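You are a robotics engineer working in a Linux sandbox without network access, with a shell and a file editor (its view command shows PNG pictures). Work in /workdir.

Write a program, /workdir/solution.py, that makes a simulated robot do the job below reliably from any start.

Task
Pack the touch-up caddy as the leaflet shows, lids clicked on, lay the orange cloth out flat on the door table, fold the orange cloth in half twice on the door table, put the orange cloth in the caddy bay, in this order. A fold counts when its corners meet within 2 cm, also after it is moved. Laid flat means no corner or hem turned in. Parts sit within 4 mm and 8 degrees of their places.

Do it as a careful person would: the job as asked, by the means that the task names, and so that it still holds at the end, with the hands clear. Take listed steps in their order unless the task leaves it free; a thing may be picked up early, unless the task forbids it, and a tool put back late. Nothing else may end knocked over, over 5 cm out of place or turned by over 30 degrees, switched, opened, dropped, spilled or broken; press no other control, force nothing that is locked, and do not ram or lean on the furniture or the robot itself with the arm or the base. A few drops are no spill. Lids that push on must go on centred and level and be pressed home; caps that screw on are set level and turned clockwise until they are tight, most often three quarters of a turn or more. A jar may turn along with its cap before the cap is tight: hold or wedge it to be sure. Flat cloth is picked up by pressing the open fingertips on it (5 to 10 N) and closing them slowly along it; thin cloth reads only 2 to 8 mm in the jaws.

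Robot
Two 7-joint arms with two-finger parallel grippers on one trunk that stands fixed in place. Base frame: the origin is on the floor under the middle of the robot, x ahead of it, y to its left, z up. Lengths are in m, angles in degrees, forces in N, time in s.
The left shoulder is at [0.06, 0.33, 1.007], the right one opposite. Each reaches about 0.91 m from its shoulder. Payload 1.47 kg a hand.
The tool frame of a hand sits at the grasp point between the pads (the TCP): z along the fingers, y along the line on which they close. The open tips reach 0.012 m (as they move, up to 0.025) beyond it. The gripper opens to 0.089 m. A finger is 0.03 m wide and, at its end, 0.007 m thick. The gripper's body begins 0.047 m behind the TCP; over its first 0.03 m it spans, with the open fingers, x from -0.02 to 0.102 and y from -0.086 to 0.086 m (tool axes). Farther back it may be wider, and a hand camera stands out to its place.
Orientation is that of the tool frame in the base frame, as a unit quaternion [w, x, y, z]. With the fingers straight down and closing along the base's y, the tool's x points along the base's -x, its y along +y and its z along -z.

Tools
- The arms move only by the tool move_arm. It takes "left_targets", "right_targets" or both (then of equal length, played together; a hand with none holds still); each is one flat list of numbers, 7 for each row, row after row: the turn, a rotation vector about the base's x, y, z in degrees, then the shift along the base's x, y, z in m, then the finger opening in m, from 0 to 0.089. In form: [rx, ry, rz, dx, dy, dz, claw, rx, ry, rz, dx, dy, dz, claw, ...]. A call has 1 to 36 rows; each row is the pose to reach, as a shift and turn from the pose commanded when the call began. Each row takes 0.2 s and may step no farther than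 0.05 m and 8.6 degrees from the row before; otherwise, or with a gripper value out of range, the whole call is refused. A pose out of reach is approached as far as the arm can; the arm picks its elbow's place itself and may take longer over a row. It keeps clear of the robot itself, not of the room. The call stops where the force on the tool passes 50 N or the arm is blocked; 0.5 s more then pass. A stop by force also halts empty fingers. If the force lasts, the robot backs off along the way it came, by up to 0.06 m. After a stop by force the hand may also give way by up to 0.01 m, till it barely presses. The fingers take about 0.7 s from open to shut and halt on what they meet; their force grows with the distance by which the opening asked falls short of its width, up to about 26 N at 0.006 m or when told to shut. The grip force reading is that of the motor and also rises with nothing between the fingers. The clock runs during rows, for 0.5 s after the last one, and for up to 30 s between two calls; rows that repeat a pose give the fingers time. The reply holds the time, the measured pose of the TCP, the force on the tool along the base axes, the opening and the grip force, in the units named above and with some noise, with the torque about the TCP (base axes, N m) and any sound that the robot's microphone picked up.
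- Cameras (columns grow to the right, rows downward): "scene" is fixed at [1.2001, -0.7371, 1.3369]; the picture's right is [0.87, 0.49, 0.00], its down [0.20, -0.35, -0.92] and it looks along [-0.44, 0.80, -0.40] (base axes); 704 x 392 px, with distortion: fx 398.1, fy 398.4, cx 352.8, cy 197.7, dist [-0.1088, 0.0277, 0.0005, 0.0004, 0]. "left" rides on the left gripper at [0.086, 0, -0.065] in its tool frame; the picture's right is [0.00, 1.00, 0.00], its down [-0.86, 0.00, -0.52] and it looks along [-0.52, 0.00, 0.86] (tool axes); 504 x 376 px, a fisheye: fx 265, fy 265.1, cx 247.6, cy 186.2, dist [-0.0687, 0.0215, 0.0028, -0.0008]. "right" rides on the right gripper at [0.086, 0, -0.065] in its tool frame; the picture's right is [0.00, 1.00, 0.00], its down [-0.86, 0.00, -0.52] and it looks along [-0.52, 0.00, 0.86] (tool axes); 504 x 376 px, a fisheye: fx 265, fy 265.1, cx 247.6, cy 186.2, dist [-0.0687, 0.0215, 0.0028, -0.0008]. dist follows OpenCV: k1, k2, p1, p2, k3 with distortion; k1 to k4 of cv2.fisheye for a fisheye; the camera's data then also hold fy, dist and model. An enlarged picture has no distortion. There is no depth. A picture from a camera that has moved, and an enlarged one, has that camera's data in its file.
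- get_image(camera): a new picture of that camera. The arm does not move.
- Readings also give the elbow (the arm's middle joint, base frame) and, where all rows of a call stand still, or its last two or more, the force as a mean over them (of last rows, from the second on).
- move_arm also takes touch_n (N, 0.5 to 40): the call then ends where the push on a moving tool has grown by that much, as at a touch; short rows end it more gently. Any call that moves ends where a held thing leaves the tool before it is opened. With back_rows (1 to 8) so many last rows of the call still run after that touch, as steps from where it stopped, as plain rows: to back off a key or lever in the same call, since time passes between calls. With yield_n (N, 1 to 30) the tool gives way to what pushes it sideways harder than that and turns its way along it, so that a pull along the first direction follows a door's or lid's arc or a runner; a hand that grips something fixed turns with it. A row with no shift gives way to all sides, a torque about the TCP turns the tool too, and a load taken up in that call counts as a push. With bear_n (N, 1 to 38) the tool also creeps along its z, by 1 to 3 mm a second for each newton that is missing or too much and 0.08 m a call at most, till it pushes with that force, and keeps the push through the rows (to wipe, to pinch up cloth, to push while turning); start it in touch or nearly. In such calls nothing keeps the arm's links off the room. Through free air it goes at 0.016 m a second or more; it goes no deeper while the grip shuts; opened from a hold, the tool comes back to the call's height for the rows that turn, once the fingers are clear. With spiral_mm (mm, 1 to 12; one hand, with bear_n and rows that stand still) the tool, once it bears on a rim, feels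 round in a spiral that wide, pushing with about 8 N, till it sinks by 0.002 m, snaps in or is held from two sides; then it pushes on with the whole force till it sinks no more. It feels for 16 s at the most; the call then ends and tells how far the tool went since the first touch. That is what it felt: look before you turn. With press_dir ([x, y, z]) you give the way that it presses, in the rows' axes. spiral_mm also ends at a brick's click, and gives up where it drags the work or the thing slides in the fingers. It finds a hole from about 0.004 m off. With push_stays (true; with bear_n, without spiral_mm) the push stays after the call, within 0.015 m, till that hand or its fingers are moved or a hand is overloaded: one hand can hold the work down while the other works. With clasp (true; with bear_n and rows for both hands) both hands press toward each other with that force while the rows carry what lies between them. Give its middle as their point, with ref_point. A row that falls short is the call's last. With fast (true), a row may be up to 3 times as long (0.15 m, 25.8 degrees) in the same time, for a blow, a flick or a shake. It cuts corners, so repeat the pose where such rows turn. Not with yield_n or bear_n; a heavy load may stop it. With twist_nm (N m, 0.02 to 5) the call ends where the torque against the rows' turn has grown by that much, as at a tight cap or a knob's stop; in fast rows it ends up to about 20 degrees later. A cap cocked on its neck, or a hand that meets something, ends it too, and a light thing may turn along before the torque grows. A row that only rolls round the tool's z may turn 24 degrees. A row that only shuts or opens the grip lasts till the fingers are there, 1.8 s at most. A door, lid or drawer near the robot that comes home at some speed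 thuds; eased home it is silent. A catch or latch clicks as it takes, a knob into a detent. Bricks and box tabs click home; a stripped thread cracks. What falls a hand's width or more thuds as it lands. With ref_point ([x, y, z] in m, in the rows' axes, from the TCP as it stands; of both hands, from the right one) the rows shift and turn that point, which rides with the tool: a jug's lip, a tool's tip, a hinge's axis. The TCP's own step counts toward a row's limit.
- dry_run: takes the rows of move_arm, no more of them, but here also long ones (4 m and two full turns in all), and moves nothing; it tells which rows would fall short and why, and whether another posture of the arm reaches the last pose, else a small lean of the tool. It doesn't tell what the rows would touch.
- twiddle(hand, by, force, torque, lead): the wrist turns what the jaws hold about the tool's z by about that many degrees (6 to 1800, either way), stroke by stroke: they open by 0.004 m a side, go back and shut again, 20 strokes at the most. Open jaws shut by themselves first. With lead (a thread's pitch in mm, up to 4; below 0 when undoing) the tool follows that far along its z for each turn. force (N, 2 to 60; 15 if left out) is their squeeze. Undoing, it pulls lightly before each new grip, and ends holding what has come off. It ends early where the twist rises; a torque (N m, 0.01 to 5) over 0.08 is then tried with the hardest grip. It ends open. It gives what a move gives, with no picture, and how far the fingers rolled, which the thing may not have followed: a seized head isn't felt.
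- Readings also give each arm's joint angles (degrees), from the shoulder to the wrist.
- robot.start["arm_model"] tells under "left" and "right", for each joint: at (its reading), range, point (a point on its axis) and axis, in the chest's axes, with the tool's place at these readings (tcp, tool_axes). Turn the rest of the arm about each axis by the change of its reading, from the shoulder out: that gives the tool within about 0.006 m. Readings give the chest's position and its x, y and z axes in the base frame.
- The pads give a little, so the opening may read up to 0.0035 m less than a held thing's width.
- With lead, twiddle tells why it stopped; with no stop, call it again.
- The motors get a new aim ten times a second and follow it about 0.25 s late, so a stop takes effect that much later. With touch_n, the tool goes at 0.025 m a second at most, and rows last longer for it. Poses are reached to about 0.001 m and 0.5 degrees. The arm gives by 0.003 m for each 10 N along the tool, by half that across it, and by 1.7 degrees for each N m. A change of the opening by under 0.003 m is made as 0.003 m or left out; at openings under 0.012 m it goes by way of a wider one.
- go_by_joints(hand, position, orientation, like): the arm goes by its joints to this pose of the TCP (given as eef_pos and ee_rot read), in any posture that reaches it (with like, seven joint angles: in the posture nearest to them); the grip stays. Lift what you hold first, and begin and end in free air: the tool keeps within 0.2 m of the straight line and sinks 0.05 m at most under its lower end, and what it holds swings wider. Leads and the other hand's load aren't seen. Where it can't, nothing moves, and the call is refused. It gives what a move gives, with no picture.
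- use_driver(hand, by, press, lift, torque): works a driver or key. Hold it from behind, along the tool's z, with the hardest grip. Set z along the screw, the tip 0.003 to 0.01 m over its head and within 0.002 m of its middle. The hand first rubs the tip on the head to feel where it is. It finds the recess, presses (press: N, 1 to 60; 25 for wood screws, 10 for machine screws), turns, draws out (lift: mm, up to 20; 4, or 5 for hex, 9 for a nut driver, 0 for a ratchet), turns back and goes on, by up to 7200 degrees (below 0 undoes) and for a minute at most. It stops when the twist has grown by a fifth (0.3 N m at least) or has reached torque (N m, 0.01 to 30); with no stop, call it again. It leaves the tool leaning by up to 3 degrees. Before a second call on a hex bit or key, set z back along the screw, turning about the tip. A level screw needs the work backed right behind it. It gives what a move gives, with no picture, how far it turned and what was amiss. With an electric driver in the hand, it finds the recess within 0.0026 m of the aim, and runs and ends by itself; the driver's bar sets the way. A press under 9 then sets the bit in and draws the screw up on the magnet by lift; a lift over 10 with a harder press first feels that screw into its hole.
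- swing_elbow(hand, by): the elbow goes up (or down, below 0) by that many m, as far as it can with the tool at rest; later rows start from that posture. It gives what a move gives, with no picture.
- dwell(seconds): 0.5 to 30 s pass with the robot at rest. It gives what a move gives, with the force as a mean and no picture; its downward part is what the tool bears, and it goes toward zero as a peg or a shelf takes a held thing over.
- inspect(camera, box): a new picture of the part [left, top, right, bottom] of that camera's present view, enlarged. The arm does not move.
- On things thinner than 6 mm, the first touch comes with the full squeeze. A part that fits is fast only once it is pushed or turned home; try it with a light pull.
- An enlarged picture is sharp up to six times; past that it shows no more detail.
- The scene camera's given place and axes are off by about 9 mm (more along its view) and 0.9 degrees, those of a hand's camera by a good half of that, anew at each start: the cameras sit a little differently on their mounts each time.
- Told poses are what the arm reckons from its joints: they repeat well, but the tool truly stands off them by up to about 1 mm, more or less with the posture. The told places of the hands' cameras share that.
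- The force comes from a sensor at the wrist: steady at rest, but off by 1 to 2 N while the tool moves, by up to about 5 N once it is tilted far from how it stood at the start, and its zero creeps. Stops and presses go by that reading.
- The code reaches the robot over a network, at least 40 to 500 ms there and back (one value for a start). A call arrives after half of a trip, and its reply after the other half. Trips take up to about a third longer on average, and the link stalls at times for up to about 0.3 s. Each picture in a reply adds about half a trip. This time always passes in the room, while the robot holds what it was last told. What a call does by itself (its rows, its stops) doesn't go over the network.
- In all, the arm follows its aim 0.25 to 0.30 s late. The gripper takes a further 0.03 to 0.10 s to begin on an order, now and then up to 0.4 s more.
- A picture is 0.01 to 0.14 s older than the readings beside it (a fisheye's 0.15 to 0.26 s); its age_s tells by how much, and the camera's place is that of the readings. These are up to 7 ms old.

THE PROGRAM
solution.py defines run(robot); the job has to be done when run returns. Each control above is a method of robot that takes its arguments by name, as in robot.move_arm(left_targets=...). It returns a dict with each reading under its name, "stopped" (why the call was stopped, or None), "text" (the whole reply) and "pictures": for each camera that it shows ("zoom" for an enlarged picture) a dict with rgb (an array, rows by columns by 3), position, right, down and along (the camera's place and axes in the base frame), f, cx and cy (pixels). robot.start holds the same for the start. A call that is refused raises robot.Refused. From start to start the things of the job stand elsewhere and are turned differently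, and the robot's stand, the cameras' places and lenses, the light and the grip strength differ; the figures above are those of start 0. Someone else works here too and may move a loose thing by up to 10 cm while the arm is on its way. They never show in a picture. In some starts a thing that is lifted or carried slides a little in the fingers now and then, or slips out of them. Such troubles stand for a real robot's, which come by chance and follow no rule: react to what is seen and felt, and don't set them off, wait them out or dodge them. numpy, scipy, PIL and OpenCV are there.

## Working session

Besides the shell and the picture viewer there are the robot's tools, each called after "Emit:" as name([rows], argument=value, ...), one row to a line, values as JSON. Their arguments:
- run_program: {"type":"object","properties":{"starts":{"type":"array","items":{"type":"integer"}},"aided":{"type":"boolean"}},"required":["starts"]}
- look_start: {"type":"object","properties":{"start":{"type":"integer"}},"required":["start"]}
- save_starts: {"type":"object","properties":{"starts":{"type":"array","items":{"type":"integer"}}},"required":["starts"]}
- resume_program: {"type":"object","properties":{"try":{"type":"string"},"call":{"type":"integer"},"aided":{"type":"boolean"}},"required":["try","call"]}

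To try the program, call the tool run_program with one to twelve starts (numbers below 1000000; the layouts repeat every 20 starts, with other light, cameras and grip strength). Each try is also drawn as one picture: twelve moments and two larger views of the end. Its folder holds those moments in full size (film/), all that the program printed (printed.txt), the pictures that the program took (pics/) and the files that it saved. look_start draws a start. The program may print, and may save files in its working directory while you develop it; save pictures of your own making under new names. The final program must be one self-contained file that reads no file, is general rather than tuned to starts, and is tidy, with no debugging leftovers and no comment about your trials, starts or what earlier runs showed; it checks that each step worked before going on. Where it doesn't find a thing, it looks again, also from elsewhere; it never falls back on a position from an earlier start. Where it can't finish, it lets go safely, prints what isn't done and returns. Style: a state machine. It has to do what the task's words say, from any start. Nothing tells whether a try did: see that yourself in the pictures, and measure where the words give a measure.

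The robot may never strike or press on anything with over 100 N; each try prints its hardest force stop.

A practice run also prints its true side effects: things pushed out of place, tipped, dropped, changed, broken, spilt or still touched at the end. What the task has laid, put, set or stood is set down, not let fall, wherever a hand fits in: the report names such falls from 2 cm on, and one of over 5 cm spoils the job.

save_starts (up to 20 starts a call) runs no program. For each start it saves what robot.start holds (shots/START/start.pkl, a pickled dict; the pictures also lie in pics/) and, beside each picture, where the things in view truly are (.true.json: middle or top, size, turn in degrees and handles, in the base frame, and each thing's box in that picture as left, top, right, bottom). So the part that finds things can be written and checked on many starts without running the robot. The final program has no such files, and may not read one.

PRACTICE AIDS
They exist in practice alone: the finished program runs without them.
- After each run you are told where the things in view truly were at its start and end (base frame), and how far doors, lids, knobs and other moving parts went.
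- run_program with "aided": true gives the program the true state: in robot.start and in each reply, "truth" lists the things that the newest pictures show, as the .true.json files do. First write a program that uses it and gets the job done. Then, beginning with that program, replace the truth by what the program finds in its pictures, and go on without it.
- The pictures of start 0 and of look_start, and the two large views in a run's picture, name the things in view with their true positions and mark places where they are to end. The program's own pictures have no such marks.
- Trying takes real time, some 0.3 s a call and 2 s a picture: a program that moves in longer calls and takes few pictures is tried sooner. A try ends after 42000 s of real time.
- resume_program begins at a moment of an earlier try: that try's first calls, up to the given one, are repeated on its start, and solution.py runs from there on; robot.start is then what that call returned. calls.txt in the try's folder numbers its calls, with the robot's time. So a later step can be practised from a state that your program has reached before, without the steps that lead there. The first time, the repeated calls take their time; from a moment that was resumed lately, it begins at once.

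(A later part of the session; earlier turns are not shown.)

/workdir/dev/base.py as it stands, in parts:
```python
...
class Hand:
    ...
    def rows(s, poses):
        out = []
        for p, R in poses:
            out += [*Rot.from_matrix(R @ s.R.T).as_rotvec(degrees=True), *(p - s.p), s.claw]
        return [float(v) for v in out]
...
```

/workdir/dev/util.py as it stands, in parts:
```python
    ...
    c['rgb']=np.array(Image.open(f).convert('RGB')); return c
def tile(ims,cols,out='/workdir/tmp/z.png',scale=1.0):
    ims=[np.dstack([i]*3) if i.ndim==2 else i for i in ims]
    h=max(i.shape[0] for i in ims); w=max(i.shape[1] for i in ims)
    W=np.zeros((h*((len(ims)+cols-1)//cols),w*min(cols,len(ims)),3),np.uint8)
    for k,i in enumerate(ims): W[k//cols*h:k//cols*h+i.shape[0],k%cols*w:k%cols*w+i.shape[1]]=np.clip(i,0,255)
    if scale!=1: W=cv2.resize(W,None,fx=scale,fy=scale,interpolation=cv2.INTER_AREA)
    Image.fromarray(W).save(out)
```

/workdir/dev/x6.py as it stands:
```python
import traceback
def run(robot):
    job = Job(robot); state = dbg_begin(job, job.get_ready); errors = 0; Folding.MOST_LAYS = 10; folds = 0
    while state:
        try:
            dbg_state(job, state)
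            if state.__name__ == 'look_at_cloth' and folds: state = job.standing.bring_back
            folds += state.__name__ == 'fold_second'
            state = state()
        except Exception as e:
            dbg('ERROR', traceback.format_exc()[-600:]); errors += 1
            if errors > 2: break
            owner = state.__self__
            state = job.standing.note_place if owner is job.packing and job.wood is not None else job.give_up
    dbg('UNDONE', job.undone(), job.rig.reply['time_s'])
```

```bash
cd /workdir
for s in 25 30 39; do echo "=== $s"; sed -n '/note_place/,$p' runs/023_start$s/log.txt | cut -c1-260; done
```

```text
=== 25
> note_place 269.5
stand [0.496 0.085 0.5  ] 0.69 ([0.492, 0.083, 1.013], 92.0)
> find_heap 273.8
SEE 0 find_heap None t 276.3 share 0.278 sides [165. 135. 209. 156.] gaps [27.  1. 31. 18.] 0.27 d [ 92.  88. 152.  65. 235. 196.] z [ 1.  8. 30. 32.]
pinch None [([0.724, 0.384], -68, np.float64(0.0), 0.0023)]
  !move 296.1 {'left': array([-10.,   1., -43.])} []
> find_heap 296.1
SEE 1 find_heap one hand t 299.4 share 0.213 sides [264. 107. 261.  70.] gaps [17. 47. 15. 23.] 0.22 d [ 50. 197. 158. 232. 195.  48.] z [ 1. 39.  4.  1.]
> park 299.4
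> check 299.4
stand [0.496 0.085 1.   ] 0.73 ([0.492, 0.083, 1.013], 92.0)
> slide 302.3
gusset 0.0029
> check 319.8
stand [0.926 0.104 0.   ] 0.67 None
> look_at_cloth 321.5
SEE 2 look_at_cloth one hand t 325.5 share 0.222 sides [107. 256.  77. 286.] gaps [51. 15.  7. 18.] 0.22 d [ 50. 197. 158. 232. 195.  48.] z [ 1. 39.  4.  1.]
> lay_anew 325.5
pinch None [([0.686, 0.415], -30, np.float64(0.0), 0.002)]
> look_at_cloth 347.2
SEE 3 look_at_cloth one hand t 349.8 share 0.492 sides [343. 160. 266. 181.] gaps [29. 15. 40. 16.] 0.47 d [ 48. 298. 125. 299. 148. 193.] z [ 1. 22.  1.  1.]
> lay_from_both_hands 349.8
pinch None [([0.673, 0.186], -38, np.float64(0.0), 0.0032), ([0.5, -0.035], -38, np.float64(0.0), 0.0023)]
taut diagonal True 0.312 0.0036 0.0023
> look_at_cloth 369.5
SEE 4 look_at_cloth diagonal t 371.8 share 0.586 sides [295. 311. 323. 335.] gaps [193.  29.  16.  23.] 0.57 d [175. 397. 307. 265. 152. 312.] z [1. 0. 1. 5.]
> lay_from_both_hands 371.8
pinch None [([0.479, 0.297], 53, np.float64(0.0), 0.0016), ([0.677, 0.149], 53, np.float64(20.0), 0.002)]
taut hem False 0.278 0.0016 0.002
> look_at_cloth 393.4
SEE 5 look_at_cloth hem t 396.4 share 0.969 sides [309. 308. 311. 292.] gaps [ 2. 11. 13. 24.] 0.93 d [272. 426. 302. 288. 399. 307.] z [ 1. 23.  4.  1.]
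> lay_from_both_hands 396.4
pinch None [([0.549, 0.265], -23, np.float64(0.0), 0.0023), ([0.457, 0.051], -23, np.float64(0.0), 0.0023)]
taut square True 0.208 0.0023 0.0023
> look_at_cloth 415.8
SEE 6 look_at_cloth square t 418.9 share 0.965 sides [310. 314. 299. 302.] gaps [24.  3.  8. 12.] 0.92 d [285. 434. 311. 299. 402. 288.] z [1. 1. 2. 1.]
> lay_from_both_hands 418.9
pinch None [([0.719, 0.272], -1, np.float64(0.0), 0.002), ([0.713, 0.03], -1, np.float64(18.0), 0.002)]
taut square False 0.208 0.002 0.002
> look_at_cloth 440.9
SEE 7 look_at_cloth square t 443.9 share 0.928 sides [310. 299. 282. 317.] gaps [26. 22.  6. 11.] 0.9 d [294. 380. 306. 232. 399. 275.] z [ 1. 17.  1.  2.]
> lay_from_both_hands 443.9
  !move 450.7 {'left': array([-0., -0., -7.]), 'right': array([ 0., -0., -7.])} ['stopped in row 16 (right hand): the held thing left the tool; the commanded pose is now the measured one']
pinch stopped in row 16 (right hand): the held thing left the tool; the commanded pose is now the measured one [([0.48, 0.208], 6, np.float64(0.0), 0.002), ([0.5, 0.005], 6, np.float64(0.0), 0.0)]
> look_at_cloth 454.6
SEE 8 look_at_cloth None t 457.2 share 0.923 sides [308. 302. 279. 312.] gaps [23. 18.  6. 10.] 0.89 d [295. 383. 305. 236. 397. 272.] z [ 1. 10.  1.  3.]
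> lay_from_both_hands 457.2
pinch None [([0.475, 0.202], 5, np.float64(0.0), 0.002), ([0.494, -0.022], 5, np.float64(0.0), 0.002)]
taut square True 0.192 0.002 0.002
> look_at_cloth 476.1
SEE 9 look_at_cloth square t 478.6 share 0.913 sides [303. 279. 315. 312.] gaps [30. 26.  8. 24.] 0.88 d [287. 382. 297. 249. 387. 257.] z [2. 3. 1. 2.]
> lay_from_both_hands 478.6
pinch None [([0.711, 0.244], -6, np.float64(0.0), 0.002), ([0.685, 0.005], -6, np.float64(8.0), 0.002)]
taut square False 0.207 0.002 0.002
> look_at_cloth 501.5
SEE 10 look_at_cloth square t 504.7 share 0.973 sides [311. 309. 300. 307.] gaps [19.  7. 11.  8.] 0.93 d [297. 431. 306. 292. 402. 284.] z [1. 9. 6. 3.]
> lay_from_both_hands 504.7
pinch None [([0.469, 0.213], 6, np.float64(0.0), 0.002), ([0.495, -0.034], 6, np.float64(0.0), 0.002)]
taut square True 0.224 0.002 0.002
> look_at_cloth 523.3
SEE 11 look_at_cloth square t 525.6 share 0.867 sides [256. 305. 287. 310.] gaps [16.  7.  7.  6.] 0.82 d [233. 406. 306. 298. 381. 274.] z [1. 1. 6. 3.]
ERROR Traceback (most recent call last):
  File "solution.py", line 1494, in run
    state = state()
  File "solution.py", line 1195, in look_at_cloth
    self.count_lay()
    ~~~~~~~~~~~~~~^^
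  File "solution.py", line 1147, in count_lay
    raise Trouble('the cloth could not be laid out and folded neatly')
<run_path>.Trouble: the cloth could not be laid out and folded neatly

> give_up 525.6
> bring_back 527.9
> check 527.9
stand [0.926 0.104 0.   ] 0.69 None
> slide 529.1
gusset 0.0029
> check 540.6
stand [ 0.5    0.087 -1.   ] 0.85 ([0.495, 0.085, 1.013], 90.0)
> withdraw 542.1
UNDONE ['laying the cloth flat', 'folding the cloth twice', 'putting the cloth in the bay'] 543.3
=== 30
> note_place 260.7
stand [ 0.488  0.076 -0.5  ] 0.87 ([0.485, 0.072, 1.013], 89.0)
> find_heap 265.2
SEE 0 find_heap None t 267.7 share 0.283 sides [183. 110. 233. 157.] gaps [14. 15. 19. 26.] 0.28 d [101. 123. 127.  78. 225. 219.] z [ 1.  3. 36.  1.]
pinch None [([0.667, 0.32], -14, np.float64(0.0), 0.0019)]
  !move 287.0 {'left': array([ -9.,  -0., -35.])} []
> find_heap 287.0
SEE 1 find_heap one hand t 290.4 share 0.417 sides [220. 362. 179. 323.] gaps [ 60. 106.  27.   2.] 0.42 d [220. 165. 118.  56. 300. 247.] z [ 1.  1.  4. 12.]
> park 290.4
> check 290.4
stand [ 0.488  0.072 -1.5  ] 0.69 ([0.485, 0.072, 1.013], 89.0)
> slide 293.1
gusset 0.0029
> check 311.5
stand [ 0.924  0.091 -1.   ] 0.95 None
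> look_at_cloth 313.2
SEE 2 look_at_cloth one hand t 317.6 share 0.418 sides [220. 361. 183. 325.] gaps [ 60. 106.  30.   2.] 0.42 d [220. 165. 118.  56. 300. 247.] z [ 1.  1.  4. 12.]
> lay_anew 317.6
pinch None [([0.549, 0.407], 88, np.float64(0.0), 0.0019)]
> look_at_cloth 338.2
SEE 3 look_at_cloth one hand t 340.9 share 0.667 sides [216. 333. 317. 198.] gaps [ 9. 92. 24. 15.] 0.65 d [244. 276. 204. 218. 304. 162.] z [1. 3. 1. 5.]
> lay_from_both_hands 340.9
pinch None [([0.601, 0.217], -9, np.float64(0.0), 0.0026), ([0.554, -0.063], -9, np.float64(0.0), 0.0026)]
taut diagonal True 0.303 0.0026 0.0026
> look_at_cloth 360.8
SEE 4 look_at_cloth diagonal t 363.2 share 0.520 sides [214. 398. 159. 334.] gaps [ 16.  15.  29. 124.] 0.52 d [146. 125. 304. 253. 352. 228.] z [5. 3. 9. 4.]
> lay_from_both_hands 363.2
pinch None [([0.482, 0.291], 53, np.float64(0.0), 0.0016), ([0.615, 0.188], 53, np.float64(16.0), 0.0019)]
taut hem False 0.222 0.0016 0.0019
> look_at_cloth 387.1
SEE 5 look_at_cloth hem t 390.2 share 0.878 sides [326. 309. 292. 245.] gaps [22. 12. 15.  7.] 0.85 d [303. 415. 232. 293. 380. 299.] z [ 1. 20.  2. 10.]
> lay_from_both_hands 390.2
pinch None [([0.502, 0.244], -4, np.float64(0.0), 0.0019), ([0.485, -0.007], -4, np.float64(0.0), 0.0026)]
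taut square True 0.207 0.0019 0.0026
> look_at_cloth 409.7
SEE 6 look_at_cloth square t 412.4 share 0.900 sides [299. 299. 266. 303.] gaps [ 9. 19.  2.  5.] 0.87 d [311. 405. 307. 264. 421. 288.] z [2. 6. 1. 1.]
> lay_from_both_hands 412.4
pinch None [([0.718, 0.203], -5, np.float64(0.0), 0.0019), ([0.7, -0.002], -5, np.float64(12.0), 0.0019)]
taut square False 0.177 0.0019 0.0019
> look_at_cloth 433.2
SEE 7 look_at_cloth square t 436.5 share 0.915 sides [329. 304. 255. 318.] gaps [25. 15. 15.  4.] 0.88 d [306. 341. 305. 286. 423. 200.] z [ 2. 16.  1.  1.]
> lay_from_both_hands 436.5
pinch None [([0.483, 0.241], -4, np.float64(0.0), 0.0019), ([0.466, -0.007], -4, np.float64(0.0), 0.0019)]
taut square True 0.22 0.0019 0.0019
> look_at_cloth 457.9
SEE 8 look_at_cloth square t 460.4 share 0.962 sides [313. 311. 302. 292.] gaps [10.  6.  6.  3.] 0.93 d [312. 437. 287. 299. 416. 308.] z [2. 5. 1. 1.]
> lay_from_both_hands 460.4
pinch None [([0.708, 0.217], 2, np.float64(0.0), 0.0019), ([0.715, -0.024], 2, np.float64(10.0), 0.0019)]
taut square False 0.209 0.0019 0.0019
> look_at_cloth 482.5
SEE 9 look_at_cloth square t 485.9 share 1.018 sides [309. 312. 313. 314.] gaps [3. 7. 5. 2.] 0.98 d [311. 442. 309. 308. 436. 314.] z [1. 7. 3. 1.]
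> fold_first 485.9
pinch None [([0.603, 0.265], 90, np.float64(0.0), 0.0019), ([0.604, -0.021], 90, np.float64(0.0), 0.0019)]
SHOT 10 up 0.0019 0.0019 [[0.799, 0.043, 0.904], [0.518, -0.092, 0.901], [0.518, -0.107, 0.901], [0.796, 0.038, 0.904]]
folded 0.0019 0.0019
> check_first_fold 507.9
SEE 11 check_first_fold None t 511.0 share 0.519 sides [316. 154. 320. 158.] gaps [11.  5.  3.  2.] 0.51 d [311. 319.   5.  13. 307. 315.] z [ 1.  1. 11.  3.]
> fold_second 511.0
  !move 517.0 {'left': array([-0., -0., 78.]), 'right': array([-13., -22.,  88.])} []
> check_first_fold 517.9
SEE 12 check_first_fold None t 522.0 share 0.519 sides [316. 154. 320. 158.] gaps [11.  5.  4.  2.] 0.51 d [311. 319.   5.  13. 307. 315.] z [ 1.  1. 11.  3.]
> fold_second 522.0
  !move 526.9 {'left': array([-0., -0., 77.]), 'right': array([-14., -21.,  87.])} []
> check_first_fold 527.8
SEE 13 check_first_fold None t 531.9 share 0.519 sides [316. 154. 320. 158.] gaps [11.  5.  3.  2.] 0.51 d [311. 319.   5.  13. 307. 315.] z [ 1.  1. 11.  3.]
> fold_second 531.9
  !move 536.4 {'left': array([ 0.,  0., 77.]), 'right': array([-14., -21.,  87.])} []
ERROR Traceback (most recent call last):
  File "solution.py", line 1494, in run
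    state = state()
  File "solution.py", line 1322, in fold_second
    self.count_lay()
    ~~~~~~~~~~~~~~^^
  File "solution.py", line 1147, in count_lay
    raise Trouble('the cloth could not be laid out and folded neatly')
<run_path>.Trouble: the cloth could not be laid out and folded neatly

> give_up 537.2
> bring_back 552.0
> check 552.0
stand [ 0.924  0.091 -0.5  ] 0.92 ([0.922, 0.09, 1.013], 89.0)
> slide 556.0
gusset 0.0029
> check 566.9
stand [ 0.498  0.08  -1.   ] 0.8 ([0.494, 0.076, 1.013], 89.0)
> withdraw 568.4
UNDONE ['folding the cloth twice', 'putting the cloth in the bay'] 569.8
=== 39
> note_place 290.8
stand [ 0.52   0.083 -5.   ] 0.8 ([0.517, 0.083, 1.013], 86.0)
> find_heap 295.3
SEE 0 find_heap None t 298.1 share 0.292 sides [189. 138. 211. 142.] gaps [19.  2. 15. 12.] 0.29 d [ 88. 102. 141.  89. 229. 210.] z [ 1.  2. 52.  4.]
  !move 303.1 {'left': array([-1., -9., 55.])} ['the left forearm leant on something, up to 52 N', 'hardest press of base, trunk or arm so far: 51 N', 'stops so far: 1']
> find_heap 304.2
SEE 1 find_heap None t 307.2 share 0.288 sides [185. 140. 210. 142.] gaps [17.  0. 15. 11.] 0.29 d [ 88. 102. 142.  89. 229. 210.] z [ 1.  2. 52.  4.]
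  !move 312.1 {'left': array([ -8., -16.,  69.])} ['the left forearm leant on something, up to 53 N', 'hardest press of base, trunk or arm so far: 52 N', 'stops so far: 2']
> find_heap 313.0
SEE 2 find_heap None t 316.1 share 0.283 sides [183. 140. 202. 140.] gaps [20.  0. 14. 10.] 0.28 d [ 88. 102. 140.  89. 227. 207.] z [ 1.  2. 52.  6.]
pinch None [([0.626, 0.354], 13, np.float64(0.0), 0.0021)]
  !move 335.0 {'left': array([ -9.,   1., -39.])} ['hardest press of base, trunk or arm so far: 52 N', 'stops so far: 2']
> find_heap 335.0
SEE 3 find_heap one hand t 338.4 share 0.286 sides [236.  94. 314. 143.] gaps [15. 45. 20.  5.] 0.29 d [ 73. 207. 233. 137. 170.  56.] z [ 1.  3.  5. 27.]
> park 338.4
> check 338.4
stand [ 0.522  0.089 -5.5  ] 0.89 ([0.52, 0.09, 1.013], 85.0)
> slide 341.5
gusset 0.0027
> check 361.0
stand [0.92 0.1  0.5 ] 0.86 None
> look_at_cloth 362.5
SEE 4 look_at_cloth one hand t 366.4 share 0.302 sides [251.  98. 371. 172.] gaps [42. 49. 40.  3.] 0.29 d [ 73. 207. 233. 137. 170.  56.] z [ 1.  3.  5. 27.]
> lay_anew 366.4
pinch None [([0.67, 0.429], 17, np.float64(0.0), 0.0021)]
> look_at_cloth 386.0
SEE 5 look_at_cloth one hand t 388.9 share 0.365 sides [324. 126. 174. 188.] gaps [15. 25. 15. 15.] 0.37 d [246. 311. 290. 216.  75. 164.] z [ 1.  1.  3. 20.]
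> lay_anew 388.9
pinch None [([0.567, 0.231], 40, np.float64(0.0), 0.0044)]
> look_at_cloth 412.4
SEE 6 look_at_cloth one hand t 415.8 share 0.419 sides [329. 213. 301. 198.] gaps [110.  44.   3.  37.] 0.42 d [ 82. 343. 158. 263.  91. 233.] z [ 1.  4. 24.  1.]
> lay_from_both_hands 415.8
pinch None [([0.549, 0.235], 10, np.float64(0.0), 0.0017), ([0.6, -0.056], 10, np.float64(0.0), 0.0027)]
taut diagonal True 0.278 0.0017 0.0027
> look_at_cloth 435.6
SEE 7 look_at_cloth diagonal t 438.1 share 0.526 sides [280. 274. 255. 354.] gaps [136.  15.  30.  71.] 0.52 d [277. 378. 175. 168. 103. 224.] z [ 1.  1. 35.  1.]
> lay_from_both_hands 438.1
pinch None [([0.52, 0.292], 18, np.float64(0.0), 0.0021), ([0.595, 0.063], 18, np.float64(0.0), 0.0023)]
taut hem False 0.22 0.0021 0.0023
> look_at_cloth 461.2
SEE 8 look_at_cloth hem t 464.3 share 0.949 sides [303. 305. 298. 315.] gaps [ 5.  6. 41.  7.] 0.91 d [272. 431. 300. 253. 356. 296.] z [ 1.  1.  1. 10.]
> lay_from_both_hands 464.3
pinch None [([0.492, 0.187], 7, np.float64(0.0), 0.0021), ([0.523, -0.056], 7, np.float64(0.0), 0.0023)]
taut square True 0.222 0.0021 0.0023
> look_at_cloth 485.0
SEE 9 look_at_cloth square t 487.5 share 0.925 sides [300. 294. 293. 305.] gaps [ 4.  3. 28.  7.] 0.89 d [276. 435. 299. 253. 365. 313.] z [1. 1. 3. 5.]
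> lay_from_both_hands 487.5
pinch None [([0.705, 0.256], -4, np.float64(0.0), 0.0021), ([0.689, 0.028], -4, np.float64(12.0), 0.0021)]
taut square False 0.19 0.0021 0.0021
> look_at_cloth 510.0
SEE 10 look_at_cloth square t 513.4 share 0.946 sides [308. 281. 301. 322.] gaps [ 3.  2. 34.  5.] 0.91 d [272. 409. 312. 257. 375. 272.] z [1. 1. 1. 5.]
> lay_from_both_hands 513.4
pinch None [([0.472, 0.196], 5, np.float64(0.0), 0.0021), ([0.491, -0.025], 5, np.float64(0.0), 0.0023)]
taut square True 0.205 0.0021 0.0023
> look_at_cloth 533.4
SEE 11 look_at_cloth square t 536.0 share 0.902 sides [313. 271. 289. 312.] gaps [ 4.  2. 36.  7.] 0.87 d [274. 407. 307. 247. 368. 272.] z [1. 3. 3. 4.]
ERROR Traceback (most recent call last):
  File "solution.py", line 1494, in run
    state = state()
  File "solution.py", line 1195, in look_at_cloth
    self.count_lay()
    ~~~~~~~~~~~~~~^^
  File "solution.py", line 1147, in count_lay
    raise Trouble('the cloth could not be laid out and folded neatly')
<run_path>.Trouble: the cloth could not be laid out and folded neatly

> give_up 536.0
> bring_back 538.9
> check 538.9
stand [0.92 0.1  0.  ] 0.86 None
> slide 540.2
gusset 0.0027
> check 552.0
stand [ 0.522  0.085 -5.5  ] 0.84 ([0.521, 0.082, 1.013], 85.0)
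> withdraw 553.7
UNDONE ['laying the cloth flat', 'folding the cloth twice', 'putting the cloth in the bay'] 555.0
```

```bash
cd /workdir; cat > dev/rows.py <<'E'
import sys,glob,cv2,numpy as np
run,w,sl=sys.argv[1],int(sys.argv[2]),sys.argv[3]; h=int(w*0.86); rows=[]
for s in sys.argv[4:]:
    fs=eval('sorted(glob.glob("runs/%s_start%s/see*.png"))[%s]'%(run,s,sl)); ims=[cv2.resize(cv2.imread(f),(w,h),interpolation=cv2.INTER_AREA) for f in fs]
    for i,f in zip(ims,fs): cv2.putText(i,s+'.'+f[-6:-4],(2,12),0,0.45,(0,255,255))
    rows.append(np.hstack(ims) if ims else np.zeros((h,w,3),np.uint8))
W=max(r.shape[1] for r in rows); cv2.imwrite('tmp/z.png',np.vstack([np.pad(r,((0,0),(0,W-r.shape[1]),(0,0))) for r in rows]))
E
python dev/rows.py 023 250 4:12 25 30 39 23 35; for s in 21 22 23 26 32 35 37 40; do echo "=== $s"; grep -E "^SEE|!move|^taut|Trouble:" runs/023_start$s/log.txt | grep -v "one hand" | sed -e 's/look_at_cloth//' -e 's/ t [0-9.]* / /' | cut -c1-170; done
```

```text
=== 21
  !move 120.1 {'left': array([ 0.,  0., -0.])} ['stopped in row 11 (left hand): the held thing left the tool; the commanded pose is now the measured one']
  !move 170.8 {'left': array([-114.,  -42.,   55.])} ['stopped in row 6 (left hand): the held thing left the tool; the commanded pose is now the measured one']
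<run_path>.Trouble: the sage jar could not be packed
SEE 0 find_heap None share 0.204 sides [139. 169. 129. 126.] gaps [21. 15. 17. 15.] 0.2 d [ 98. 116. 114.  83. 187. 151.] z [ 1.  1. 44. 12.]
  !move 217.9 {'left': array([1., 0., 6.])} []
  !move 220.8 {'left': array([-10.,  -0., -44.])} []
taut diagonal True 0.376 0.0016 0.0019
SEE 4  diagonal share 0.527 sides [216. 441. 286. 223.] gaps [ 26.  15.  15. 141.] 0.54 d [250. 448. 310. 290.  60. 282.] z [1. 5. 1. 1.]
taut hem False 0.223 0.0019 0.0019
SEE 5  hem share 1.000 sides [310. 303. 307. 316.] gaps [6. 0. 5. 7.] 0.97 d [309. 444. 311. 306. 429. 308.] z [1. 3. 2. 1.]
taut square True 0.218 0.0019 0.0019
SEE 6  square share 0.940 sides [283. 307. 293. 316.] gaps [1. 8. 6. 5.] 0.91 d [285. 431. 307. 306. 418. 302.] z [1. 1. 1. 1.]
taut square False 0.223 0.0019 0.0019
SEE 7  square share 1.008 sides [312. 306. 307. 315.] gaps [2. 4. 5. 4.] 0.98 d [311. 446. 314. 312. 436. 310.] z [1. 2. 2. 1.]
SEE 9 check_first_fold None share 0.519 sides [314. 156. 314. 158.] gaps [3. 7. 4. 1.] 0.51 d [  3. 302. 313. 299. 310.  11.] z [2. 1. 9. 8.]
  !move 392.5 {'left': array([ 0.,  1., 77.]), 'right': array([-13., -19.,  86.])} []
SEE 10 check_first_fold None share 0.518 sides [314. 156. 313. 157.] gaps [2. 7. 4. 1.] 0.51 d [  3. 302. 313. 299. 310.  11.] z [2. 1. 9. 8.]
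  !move 402.0 {'left': array([ 0., -0., 77.]), 'right': array([-13., -18.,  86.])} []
SEE 11 check_first_fold None share 0.519 sides [314. 157. 314. 158.] gaps [2. 8. 4. 1.] 0.51 d [  3. 302. 313. 299. 310.  11.] z [2. 1. 9. 8.]
  !move 411.6 {'left': array([-0., -0., 77.]), 'right': array([-12., -19.,  85.])} []
SEE 12 check_first_fold None share 0.518 sides [314. 156. 313. 157.] gaps [3. 8. 4. 1.] 0.51 d [  3. 302. 313. 299. 310.  11.] z [2. 1. 9. 8.]
  !move 421.2 {'left': array([-0.,  0., 77.]), 'right': array([-11., -17.,  85.])} []
SEE 13 check_first_fold None share 0.519 sides [314. 157. 314. 157.] gaps [2. 8. 4. 1.] 0.51 d [  3. 302. 313. 299. 310.  11.] z [2. 1. 9. 8.]
  !move 430.8 {'left': array([-1., -0., 77.]), 'right': array([-12., -19.,  86.])} []
<run_path>.Trouble: the cloth could not be laid out and folded neatly
=== 22
  !move 126.9 {'left': array([-84., -31.,  54.])} ['stopped in row 7 (left hand): the held thing left the tool; the commanded pose is now the measured one']
<run_path>.Trouble: the sage jar could not be packed
SEE 0 find_heap None share 0.257 sides [176. 115. 202. 149.] gaps [26. 15.  8. 24.] 0.26 d [ 82.  97. 117.  81. 198. 190.] z [ 1.  4. 31. 12.]
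  !move 221.6 {'left': array([-10.,   1., -49.])} []
  !move 274.7 {'left': array([ -1.,  10., -49.])} []
taut hem True 0.356 0.0021 0.0021
SEE 4  hem share 0.450 sides [412. 185. 263. 206.] gaps [ 27. 123.  15.  15.] 0.45 d [114. 406. 240. 296. 141. 251.] z [1. 1. 1. 3.]
taut diagonal True 0.345 0.0023 0.0021
SEE 5  diagonal share 0.474 sides [416. 203. 268. 215.] gaps [ 27. 135.  15.  15.] 0.47 d [140. 420. 253. 294. 126. 272.] z [3. 1. 8. 1.]
taut hem False 0.191 0.0021 0.0016
SEE 6  hem share 0.902 sides [299. 318. 301. 271.] gaps [ 9.  4. 10. 30.] 0.87 d [307. 430. 282. 288. 334. 219.] z [17.  1.  1.  1.]
taut square True 0.238 0.0016 0.0021
SEE 7  square share 0.938 sides [309. 274. 312. 311.] gaps [ 4.  2. 36. 11.] 0.9 d [302. 414. 263. 277. 373. 273.] z [12.  1.  1.  3.]
taut square True 0.222 0.0021 0.0021
SEE 8  square share 0.936 sides [306. 282. 311. 301.] gaps [ 4.  3. 31.  3.] 0.92 d [312. 429. 268. 288. 378. 276.] z [5. 2. 1. 4.]
taut square False 0.205 0.0021 0.0021
SEE 9  square share 0.992 sides [304. 307. 315. 307.] gaps [ 3.  7. 23.  3.] 0.96 d [311. 442. 276. 311. 389. 283.] z [6. 1. 1. 1.]
taut square True 0.223 0.0021 0.0021
SEE 10  square share 0.959 sides [308. 295. 310. 298.] gaps [ 1.  8. 24.  5.] 0.93 d [313. 443. 272. 301. 378. 280.] z [5. 2. 1. 1.]
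taut square False 0.206 0.0021 0.0021
SEE 11  square share 0.867 sides [263. 295. 289. 303.] gaps [3. 5. 8. 9.] 0.84 d [269. 392. 266. 293. 387. 274.] z [1. 1. 1. 1.]
<run_path>.Trouble: the cloth could not be laid out and folded neatly
=== 23
  !move 174.5 {'left': array([-25.,  18.,  24.])} ['stopped in row 9 (left hand): the held thing left the tool; the commanded pose is now the measured one']
  !move 263.9 {'left': array([ -0.,  -0., -12.])} []
  !move 268.7 {'left': array([ -1.,  -0., -19.])} []
  !move 295.1 {'left': array([ -1.,   0., -13.])} []
  !move 300.0 {'left': array([ -1.,   0., -20.])} []
  !move 324.8 {'left': array([ -0.,  -0., -14.])} []
  !move 329.4 {'left': array([  0.,  -0., -21.])} []
SEE 0 find_heap None share 0.310 sides [182. 167. 230. 140.] gaps [15. 27. 15. 29.] 0.32 d [102. 136. 138.  89. 236. 233.] z [1. 2. 7. 1.]
SEE 1  None share 0.305 sides [177. 168. 225. 117.] gaps [11. 30. 15. 15.] 0.32 d [102. 136. 138.  89. 236. 233.] z [1. 2. 7. 1.]
  !move 415.0 {'left': array([ -0.,   4., -12.])} []
  !move 569.4 {'left': array([-2.,  2., -7.])} []
taut diagonal True 0.305 0.002 0.0023
SEE 11  diagonal share 0.622 sides [281. 328. 276. 346.] gaps [159.  27.   5.  57.] 0.62 d [278.  98. 229. 210. 347. 178.] z [1. 1. 1. 5.]
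<run_path>.Trouble: the cloth could not be laid out and folded neatly
=== 26
  !move 190.3 {'left': array([187.,  66.,  61.])} []
  !move 192.3 {'left': array([ -1.,  -0., -27.])} []
  !move 193.8 {'left': array([ 157.,   -3., -187.])} []
<run_path>.Trouble: the sage jar could not be packed
SEE 0 find_heap None share 0.208 sides [102. 167. 209. 115.] gaps [15. 15. 15. 17.] 0.23 d [ 93.  85. 152.  73. 241. 201.] z [ 1.  6. 40. 42.]
  !move 311.6 {'left': array([ -8.,  -1., -38.])} []
taut diagonal True 0.365 0.002 0.0024
SEE 4  diagonal share 0.609 sides [325. 303. 296. 300.] gaps [193.  15.   7.   3.] 0.6 d [307.  85. 298. 265. 439. 239.] z [1. 1. 1. 2.]
taut hem False 0.209 0.002 0.002
SEE 5  hem share 0.989 sides [315. 308. 297. 311.] gaps [ 2. 10.  6.  6.] 0.95 d [300. 429. 305. 308. 434. 307.] z [1. 1. 1. 1.]
taut square True 0.222 0.002 0.002
SEE 6  square share 0.908 sides [298. 303. 272. 307.] gaps [3. 7. 5. 7.] 0.87 d [270. 412. 303. 313. 420. 290.] z [1. 4. 1. 4.]
taut square False 0.223 0.002 0.002
SEE 7  square share 1.005 sides [307. 314. 309. 313.] gaps [2. 9. 9. 4.] 0.97 d [306. 439. 310. 311. 432. 305.] z [1. 4. 1. 2.]
taut square True 0.222 0.002 0.002
SEE 8  square share 0.928 sides [310. 272. 310. 303.] gaps [5. 5. 8. 5.] 0.88 d [272. 423. 305. 314. 416. 295.] z [1. 4. 1. 5.]
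taut square False 0.223 0.002 0.002
SEE 9  square share 1.007 sides [311. 312. 312. 307.] gaps [5. 6. 4. 6.] 0.97 d [307. 441. 312. 313. 431. 300.] z [1. 3. 2. 1.]
SEE 11 check_first_fold None share 0.518 sides [314. 156. 324. 155.] gaps [6. 5. 6. 0.] 0.51 d [  6. 321. 313. 315. 308.   9.] z [3. 1. 1. 5.]
  !move 579.9 {'left': array([-0., -0., 77.]), 'right': array([-13., -19.,  86.])} []
SEE 12 check_first_fold None share 0.519 sides [313. 156. 324. 155.] gaps [6. 5. 7. 0.] 0.51 d [  6. 321. 313. 315. 308.   9.] z [3. 1. 1. 5.]
  !move 591.8 {'left': array([-0., -0., 77.]), 'right': array([-13., -19.,  87.])} []
SEE 13 check_first_fold None share 0.519 sides [314. 156. 324. 156.] gaps [6. 5. 7. 0.] 0.51 d [  6. 321. 313. 315. 308.   9.] z [3. 1. 1. 5.]
  !move 603.8 {'left': array([ 0., -0., 77.]), 'right': array([-11., -16.,  85.])} []
<run_path>.Trouble: the cloth could not be laid out and folded neatly
=== 32
  !move 71.5 {'left': array([-54., -68.,  -0.])} ['stopped in row 5 (left hand): the held thing left the tool; the commanded pose is now the measured one']
  !move 115.5 {'left': array([ 139.,  139., -195.])} []
  !move 189.6 {'left': array([-153.,  117.,   54.])} ['stopped in row 5 (left hand): the held thing left the tool; the commanded pose is now the measured one']
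  !move 260.1 {'left': array([ 1.,  0., 46.])} ['stopped in row 11 (left hand): the held thing left the tool; the commanded pose is now the measured one']
<run_path>.Trouble: the white jar could not be packed
SEE 0 find_heap None share 0.259 sides [184. 122. 182. 179.] gaps [29. 15. 40. 16.] 0.26 d [ 88. 102. 128.  71. 203. 178.] z [ 1. 14. 43. 56.]
  !move 370.4 {'left': array([-10.,   0., -49.])} []
  !move 434.4 {'left': array([ -0.,  11., -50.])} []
  !move 461.5 {'left': array([ -0.,  10., -49.])} []
taut diagonal True 0.338 0.0116 0.002
SEE 5  diagonal share 0.485 sides [411. 260. 199. 201.] gaps [ 20.  15. 124.  30.] 0.48 d [222. 362. 187. 233.  76. 304.] z [25.  1.  1. 12.]
taut hem False 0.224 0.002 0.002
SEE 6  hem share 0.965 sides [280. 312. 321. 308.] gaps [11. 10. 12.  6.] 0.93 d [267. 386. 276. 307. 426. 302.] z [1. 3. 1. 9.]
taut square True 0.191 0.002 0.002
SEE 7  square share 0.877 sides [270. 288. 295. 315.] gaps [ 0. 24.  8. 11.] 0.85 d [262. 366. 256. 271. 401. 297.] z [1. 1. 1. 9.]
taut square False 0.222 0.002 0.002
SEE 8  square share 0.979 sides [281. 311. 327. 311.] gaps [15. 11.  6.  1.] 0.96 d [271. 387. 271. 311. 432. 311.] z [1. 1. 1. 9.]
taut square True 0.191 0.002 0.002
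SEE 9  square share 0.934 sides [304. 288. 287. 324.] gaps [ 7. 22. 10.  5.] 0.9 d [262. 363. 243. 305. 421. 309.] z [ 1.  1.  1. 10.]
taut square False 0.223 0.002 0.002
SEE 10  square share 0.954 sides [313. 270. 308. 330.] gaps [ 4. 15. 18. 10.] 0.93 d [257. 369. 257. 313. 422. 301.] z [ 1.  1.  1. 12.]
taut square True 0.19 0.002 0.002
SEE 11  square share 0.959 sides [310. 296. 296. 316.] gaps [ 3. 19.  7. 13.] 0.93 d [282. 388. 259. 311. 420. 294.] z [ 1.  1.  1. 11.]
<run_path>.Trouble: the cloth could not be laid out and folded neatly
=== 35
  !move 163.5 {'left': array([ -1.,  -1., -12.])} []
  !move 184.9 {'left': array([ -1.,   0., -14.])} []
  !move 189.1 {'left': array([ -1.,   0., -20.])} []
  !move 212.0 {'left': array([ -0.,   0., -13.])} []
SEE 0 find_heap None share 0.184 sides [121. 174. 140. 109.] gaps [12. 15. 15.  7.] 0.21 d [ 98.  97. 141.  68. 232. 197.] z [ 1. 16. 46. 34.]
  !move 266.5 {'left': array([ -9.,   3., -42.])} []
  !move 351.7 {'left': array([-3., 14., -4.]), 'right': array([ 17., -20.,  -3.])} []
  !move 353.1 {'left': array([ 13.,  -8., -14.]), 'right': array([  3.,   1., -13.])} ['stops so far: 1, the hardest at 53 N', 'stopped in row 4 (left hand): the force on
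SEE 5  None share 0.698 sides [294. 341. 267. 159.] gaps [30. 42.  7. 22.] 0.68 d [223. 253.  18. 252. 240. 262.] z [1. 4. 1. 1.]
taut diagonal True 0.299 0.0037 0.002
SEE 6  diagonal share 0.525 sides [200. 302. 316. 297.] gaps [133.  40.  21.  16.] 0.51 d [269. 229. 136. 245. 148. 230.] z [23. 34.  1.  1.]
taut hem True 0.33 0.0088 0.002
SEE 7  hem share 0.451 sides [260. 319. 307. 300.] gaps [182.  66.  13.  15.] 0.45 d [284. 316. 244. 191.  44. 204.] z [1. 4. 2. 1.]
taut diagonal True 0.305 0.002 0.0024
SEE 8  diagonal share 0.437 sides [400. 209. 400. 209.] gaps [ 21. 122. 148.  15.] 0.44 d [276. 404. 277. 241.  20. 252.] z [ 3. 16.  1.  0.]
taut hem False 0.233 0.0024 0.0024
SEE 9  hem share 0.705 sides [270. 270. 272. 238.] gaps [19.  2.  9. 36.] 0.69 d [246. 349. 180. 193. 264. 248.] z [ 1. 23.  3.  2.]
taut square False 0.192 0.002 0.0037
SEE 10  square share 0.656 sides [261. 255. 248. 250.] gaps [14. 12. 12. 39.] 0.63 d [225. 317. 168. 160. 240. 232.] z [ 3. 10.  1.  3.]
taut diagonal True 0.29 0.0027 0.0024
SEE 11  diagonal share 0.439 sides [203. 388. 197. 255.] gaps [ 15.  22. 119.  22.] 0.44 d [263. 362. 222. 200.  45. 224.] z [23. 12.  1.  2.]
<run_path>.Trouble: the cloth could not be laid out and folded neatly
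=== 37
  !move 192.1 {'left': array([ -0.,  -0., -11.])} []
  !move 215.8 {'left': array([ -1.,  -1., -12.])} []
  !move 241.0 {'left': array([ -1.,  -0., -14.])} []
  !move 245.8 {'left': array([ -1.,   0., -22.])} []
  !move 258.8 {'left': array([-44., -21.,  28.])} []
  !move 259.8 {'left': array([111.,  48.,  52.])} []
  !move 261.4 {'left': array([  0.,  -2., -26.])} []
  !move 275.4 {'left': array([-46., -20.,  29.])} []
  !move 276.4 {'left': array([-0., -0., 51.])} []
  !move 278.1 {'left': array([  0.,  -1., -26.])} []
  !move 292.5 {'left': array([-43., -19.,  29.])} []
  !move 293.5 {'left': array([ 1., -0., 49.])} []
  !move 295.1 {'left': array([  0.,   0., -27.])} []
  !move 309.7 {'left': array([-45., -21.,  28.])} []
  !move 310.7 {'left': array([-1., -1., 50.])} []
  !move 312.3 {'left': array([ -1.,  -0., -28.])} []
  !move 328.7 {'left': array([-44., -20.,  29.])} []
  !move 329.7 {'left': array([ 2.,  0., 50.])} []
  !move 331.3 {'left': array([ -1.,  -1., -28.])} []
  !move 346.0 {'left': array([-43., -20.,  28.])} []
  !move 347.0 {'left': array([-0., -0., 49.])} []
  !move 348.6 {'left': array([ -1.,  -1., -27.])} []
<run_path>.Trouble: the walnut marker could not be packed
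SEE 0 find_heap None share 0.292 sides [180. 132. 219. 163.] gaps [24. 15. 19. 23.] 0.29 d [ 89. 108. 120.  80. 208. 215.] z [1. 6. 1. 1.]
  !move 366.4 {'left': array([ 2.,  7., 49.])} ['the left forearm leant on something, up to 53 N', 'hardest press of base, trunk or arm so far: 52 N', 'stops so far: 1']
SEE 1 find_heap None share 0.293 sides [182. 131. 219. 165.] gaps [24. 15. 19. 24.] 0.29 d [ 89. 108. 120.  80. 208. 215.] z [1. 6. 1. 1.]
  !move 374.9 {'left': array([ 2.,  4., 38.])} ['the left forearm leant on something, up to 54 N', 'hardest press of base, trunk or arm so far: 53 N', 'stops so far: 2']
SEE 2 find_heap None share 0.291 sides [180. 134. 219. 163.] gaps [24.  6. 18. 22.] 0.29 d [ 89. 108. 120.  80. 208. 215.] z [1. 6. 1. 1.]
  !move 383.6 {'left': array([-6., -1., 72.])} ['the left forearm leant on something, up to 74 N', 'hardest press of base, trunk or arm so far: 72 N', 'stops so far: 3']
SEE 3 find_heap None share 0.292 sides [180. 133. 219. 163.] gaps [24. 15. 18. 22.] 0.29 d [ 89. 108. 120.  80. 208. 215.] z [1. 6. 1. 1.]
  !move 392.8 {'left': array([-8., -4., 71.])} ['the left forearm leant on something, up to 51 N', 'hardest press of base, trunk or arm so far: 72 N', 'stops so far: 4']
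SEE 4 find_heap None share 0.291 sides [179. 133. 219. 163.] gaps [24. 15. 19. 22.] 0.29 d [ 89. 108. 120.  80. 208. 215.] z [1. 6. 1. 1.]
  !move 402.2 {'left': array([-4.,  4., 33.])} ['the left forearm leant on something, up to 54 N', 'hardest press of base, trunk or arm so far: 72 N', 'stops so far: 5']
SEE 5 find_heap None share 0.291 sides [180. 133. 219. 163.] gaps [24. 15. 18. 22.] 0.29 d [ 89. 108. 120.  80. 208. 215.] z [1. 6. 1. 1.]
  !move 412.3 {'left': array([-1.,  2., -2.])} ['the left forearm leant on something, up to 58 N', 'hardest press of base, trunk or arm so far: 72 N', 'stops so far: 6']
  !move 414.5 {'left': array([-1.,  3., 14.])} ['the left forearm leant on something, up to 50 N', 'hardest press of base, trunk or arm so far: 72 N', 'stops so far: 7']
SEE 6 find_heap None share 0.291 sides [173. 124. 219. 180.] gaps [25. 15. 20. 15.] 0.3 d [ 90. 115. 121.  88. 210. 222.] z [1. 6. 1. 1.]
  !move 423.3 {'left': array([-29., -20., 115.])} ['the left forearm leant on something, up to 51 N', 'hardest press of base, trunk or arm so far: 72 N', 'stops so far: 8
  !move 425.3 {'left': array([-3., 10., 44.])} ['the left forearm leant on something, up to 53 N', 'hardest press of base, trunk or arm so far: 72 N', 'stops so far: 9']
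SEE 7 find_heap None share 0.291 sides [175. 120. 219. 182.] gaps [26. 15. 20. 15.] 0.3 d [ 90. 115. 121.  88. 210. 222.] z [1. 6. 1. 1.]
  !move 465.2 {'left': array([-54.,   2.,  56.])} ['the left forearm leant on something, up to 52 N', 'hardest press of base, trunk or arm so far: 72 N', 'stops so far: 1
  !move 468.2 {'left': array([-12.,   1., -53.])} ['hardest press of base, trunk or arm so far: 72 N', 'stops so far: 10']
  !move 524.8 {'left': array([-2.,  1., -9.])} ['hardest press of base, trunk or arm so far: 72 N', 'stops so far: 10']
<run_path>.Trouble: the cloth could not be laid out and folded neatly
=== 40
  !move 178.5 {'left': array([ -1.,  -0., -13.])} []
  !move 200.6 {'left': array([ -0.,   0., -14.])} []
  !move 204.9 {'left': array([ -1.,  -1., -22.])} []
  !move 209.4 {'left': array([ -1.,   0., -23.])} []
  !move 233.0 {'left': array([ -0.,  -0., -14.])} []
  !move 237.6 {'left': array([ -1.,  -1., -21.])} []
  !move 249.7 {'left': array([-44., -21.,  28.])} []
  !move 250.8 {'left': array([111.,  48.,  50.])} []
  !move 252.3 {'left': array([ -1.,  -1., -28.])} []
  !move 266.2 {'left': array([-42., -21.,  28.])} []
  !move 267.1 {'left': array([ 1., -0., 49.])} []
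  !move 269.0 {'left': array([  0.,  -0., -27.])} []
  !move 283.1 {'left': array([-42., -21.,  28.])} []
  !move 284.0 {'left': array([ 1.,  0., 50.])} []
  !move 285.6 {'left': array([ -0.,  -1., -28.])} []
  !move 299.3 {'left': array([-43., -21.,  24.])} []
  !move 300.2 {'left': array([-1., -1., 46.])} []
  !move 301.8 {'left': array([  0.,  -0., -28.])} []
  !move 315.6 {'left': array([-42., -22.,  28.])} []
  !move 316.7 {'left': array([ 1., -0., 49.])} []
  !move 318.2 {'left': array([  0.,  -0., -27.])} []
  !move 333.4 {'left': array([-41., -23.,  28.])} []
  !move 334.3 {'left': array([ 1., -3., 50.])} []
  !move 335.9 {'left': array([ -0.,   0., -28.])} []
<run_path>.Trouble: the walnut marker could not be packed
SEE 0 find_heap None share 0.277 sides [191. 118. 235. 148.] gaps [15. 19. 15. 20.] 0.27 d [ 96. 104. 136.  78. 231. 216.] z [ 1.  2. 36.  1.]
SEE 1  None share 0.281 sides [187. 122. 245. 141.] gaps [15. 20. 20. 14.] 0.27 d [ 96. 104. 136.  78. 231. 215.] z [ 1.  2. 36.  1.]
  !move 399.9 {'left': array([-1.,  2., -9.])} []
  !move 427.9 {'left': array([-0.,  4., -8.])} []
taut hem False 0.246 0.0115 0.0026
SEE 4  hem share 0.673 sides [370. 302. 306. 300.] gaps [  2.  10. 149.  68.] 0.66 d [131. 165. 272. 283. 381. 282.] z [ 2.  1.  5. 19.]
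taut diagonal False 0.361 0.0019 0.0029
SEE 5  diagonal share 0.661 sides [374. 344. 314. 333.] gaps [  1.  55. 175.  80.] 0.65 d [189. 128. 243. 286. 399. 288.] z [1. 1. 5. 5.]
taut hem True 0.221 0.0019 0.0019
SEE 6  hem share 0.886 sides [307. 319. 297. 256.] gaps [21.  2. 17.  0.] 0.85 d [287. 353. 208. 296. 400. 282.] z [2. 1. 3. 6.]
taut square False 0.255 0.0016 0.0019
SEE 7  square share 0.999 sides [310. 318. 316. 300.] gaps [16.  6. 19.  5.] 0.96 d [292. 440. 289. 296. 377. 282.] z [ 2.  1.  3. 19.]
taut square True 0.223 0.0019 0.0019
SEE 8  square share 0.928 sides [303. 310. 276. 309.] gaps [15.  4.  5. 13.] 0.9 d [283. 433. 302. 300. 373. 257.] z [ 1.  1.  2. 13.]
SEE 9  None share 0.973 sides [315. 300. 313. 300.] gaps [ 3. 15. 16. 16.] 0.94 d [287. 427. 279. 295. 388. 293.] z [ 3.  1.  2. 14.]
taut square False 0.239 0.0026 0.0019
SEE 10  square share 0.967 sides [312. 313. 306. 297.] gaps [17.  6. 15. 11.] 0.93 d [294. 437. 276. 290. 367. 283.] z [ 1.  1.  1. 28.]
taut square True 0.223 0.0019 0.0019
SEE 11  square share 0.923 sides [302. 310. 280. 303.] gaps [15.  5. 15.  9.] 0.88 d [286. 438. 292. 299. 362. 260.] z [ 1.  1.  2. 26.]
<run_path>.Trouble: the cloth could not be laid out and folded neatly
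```

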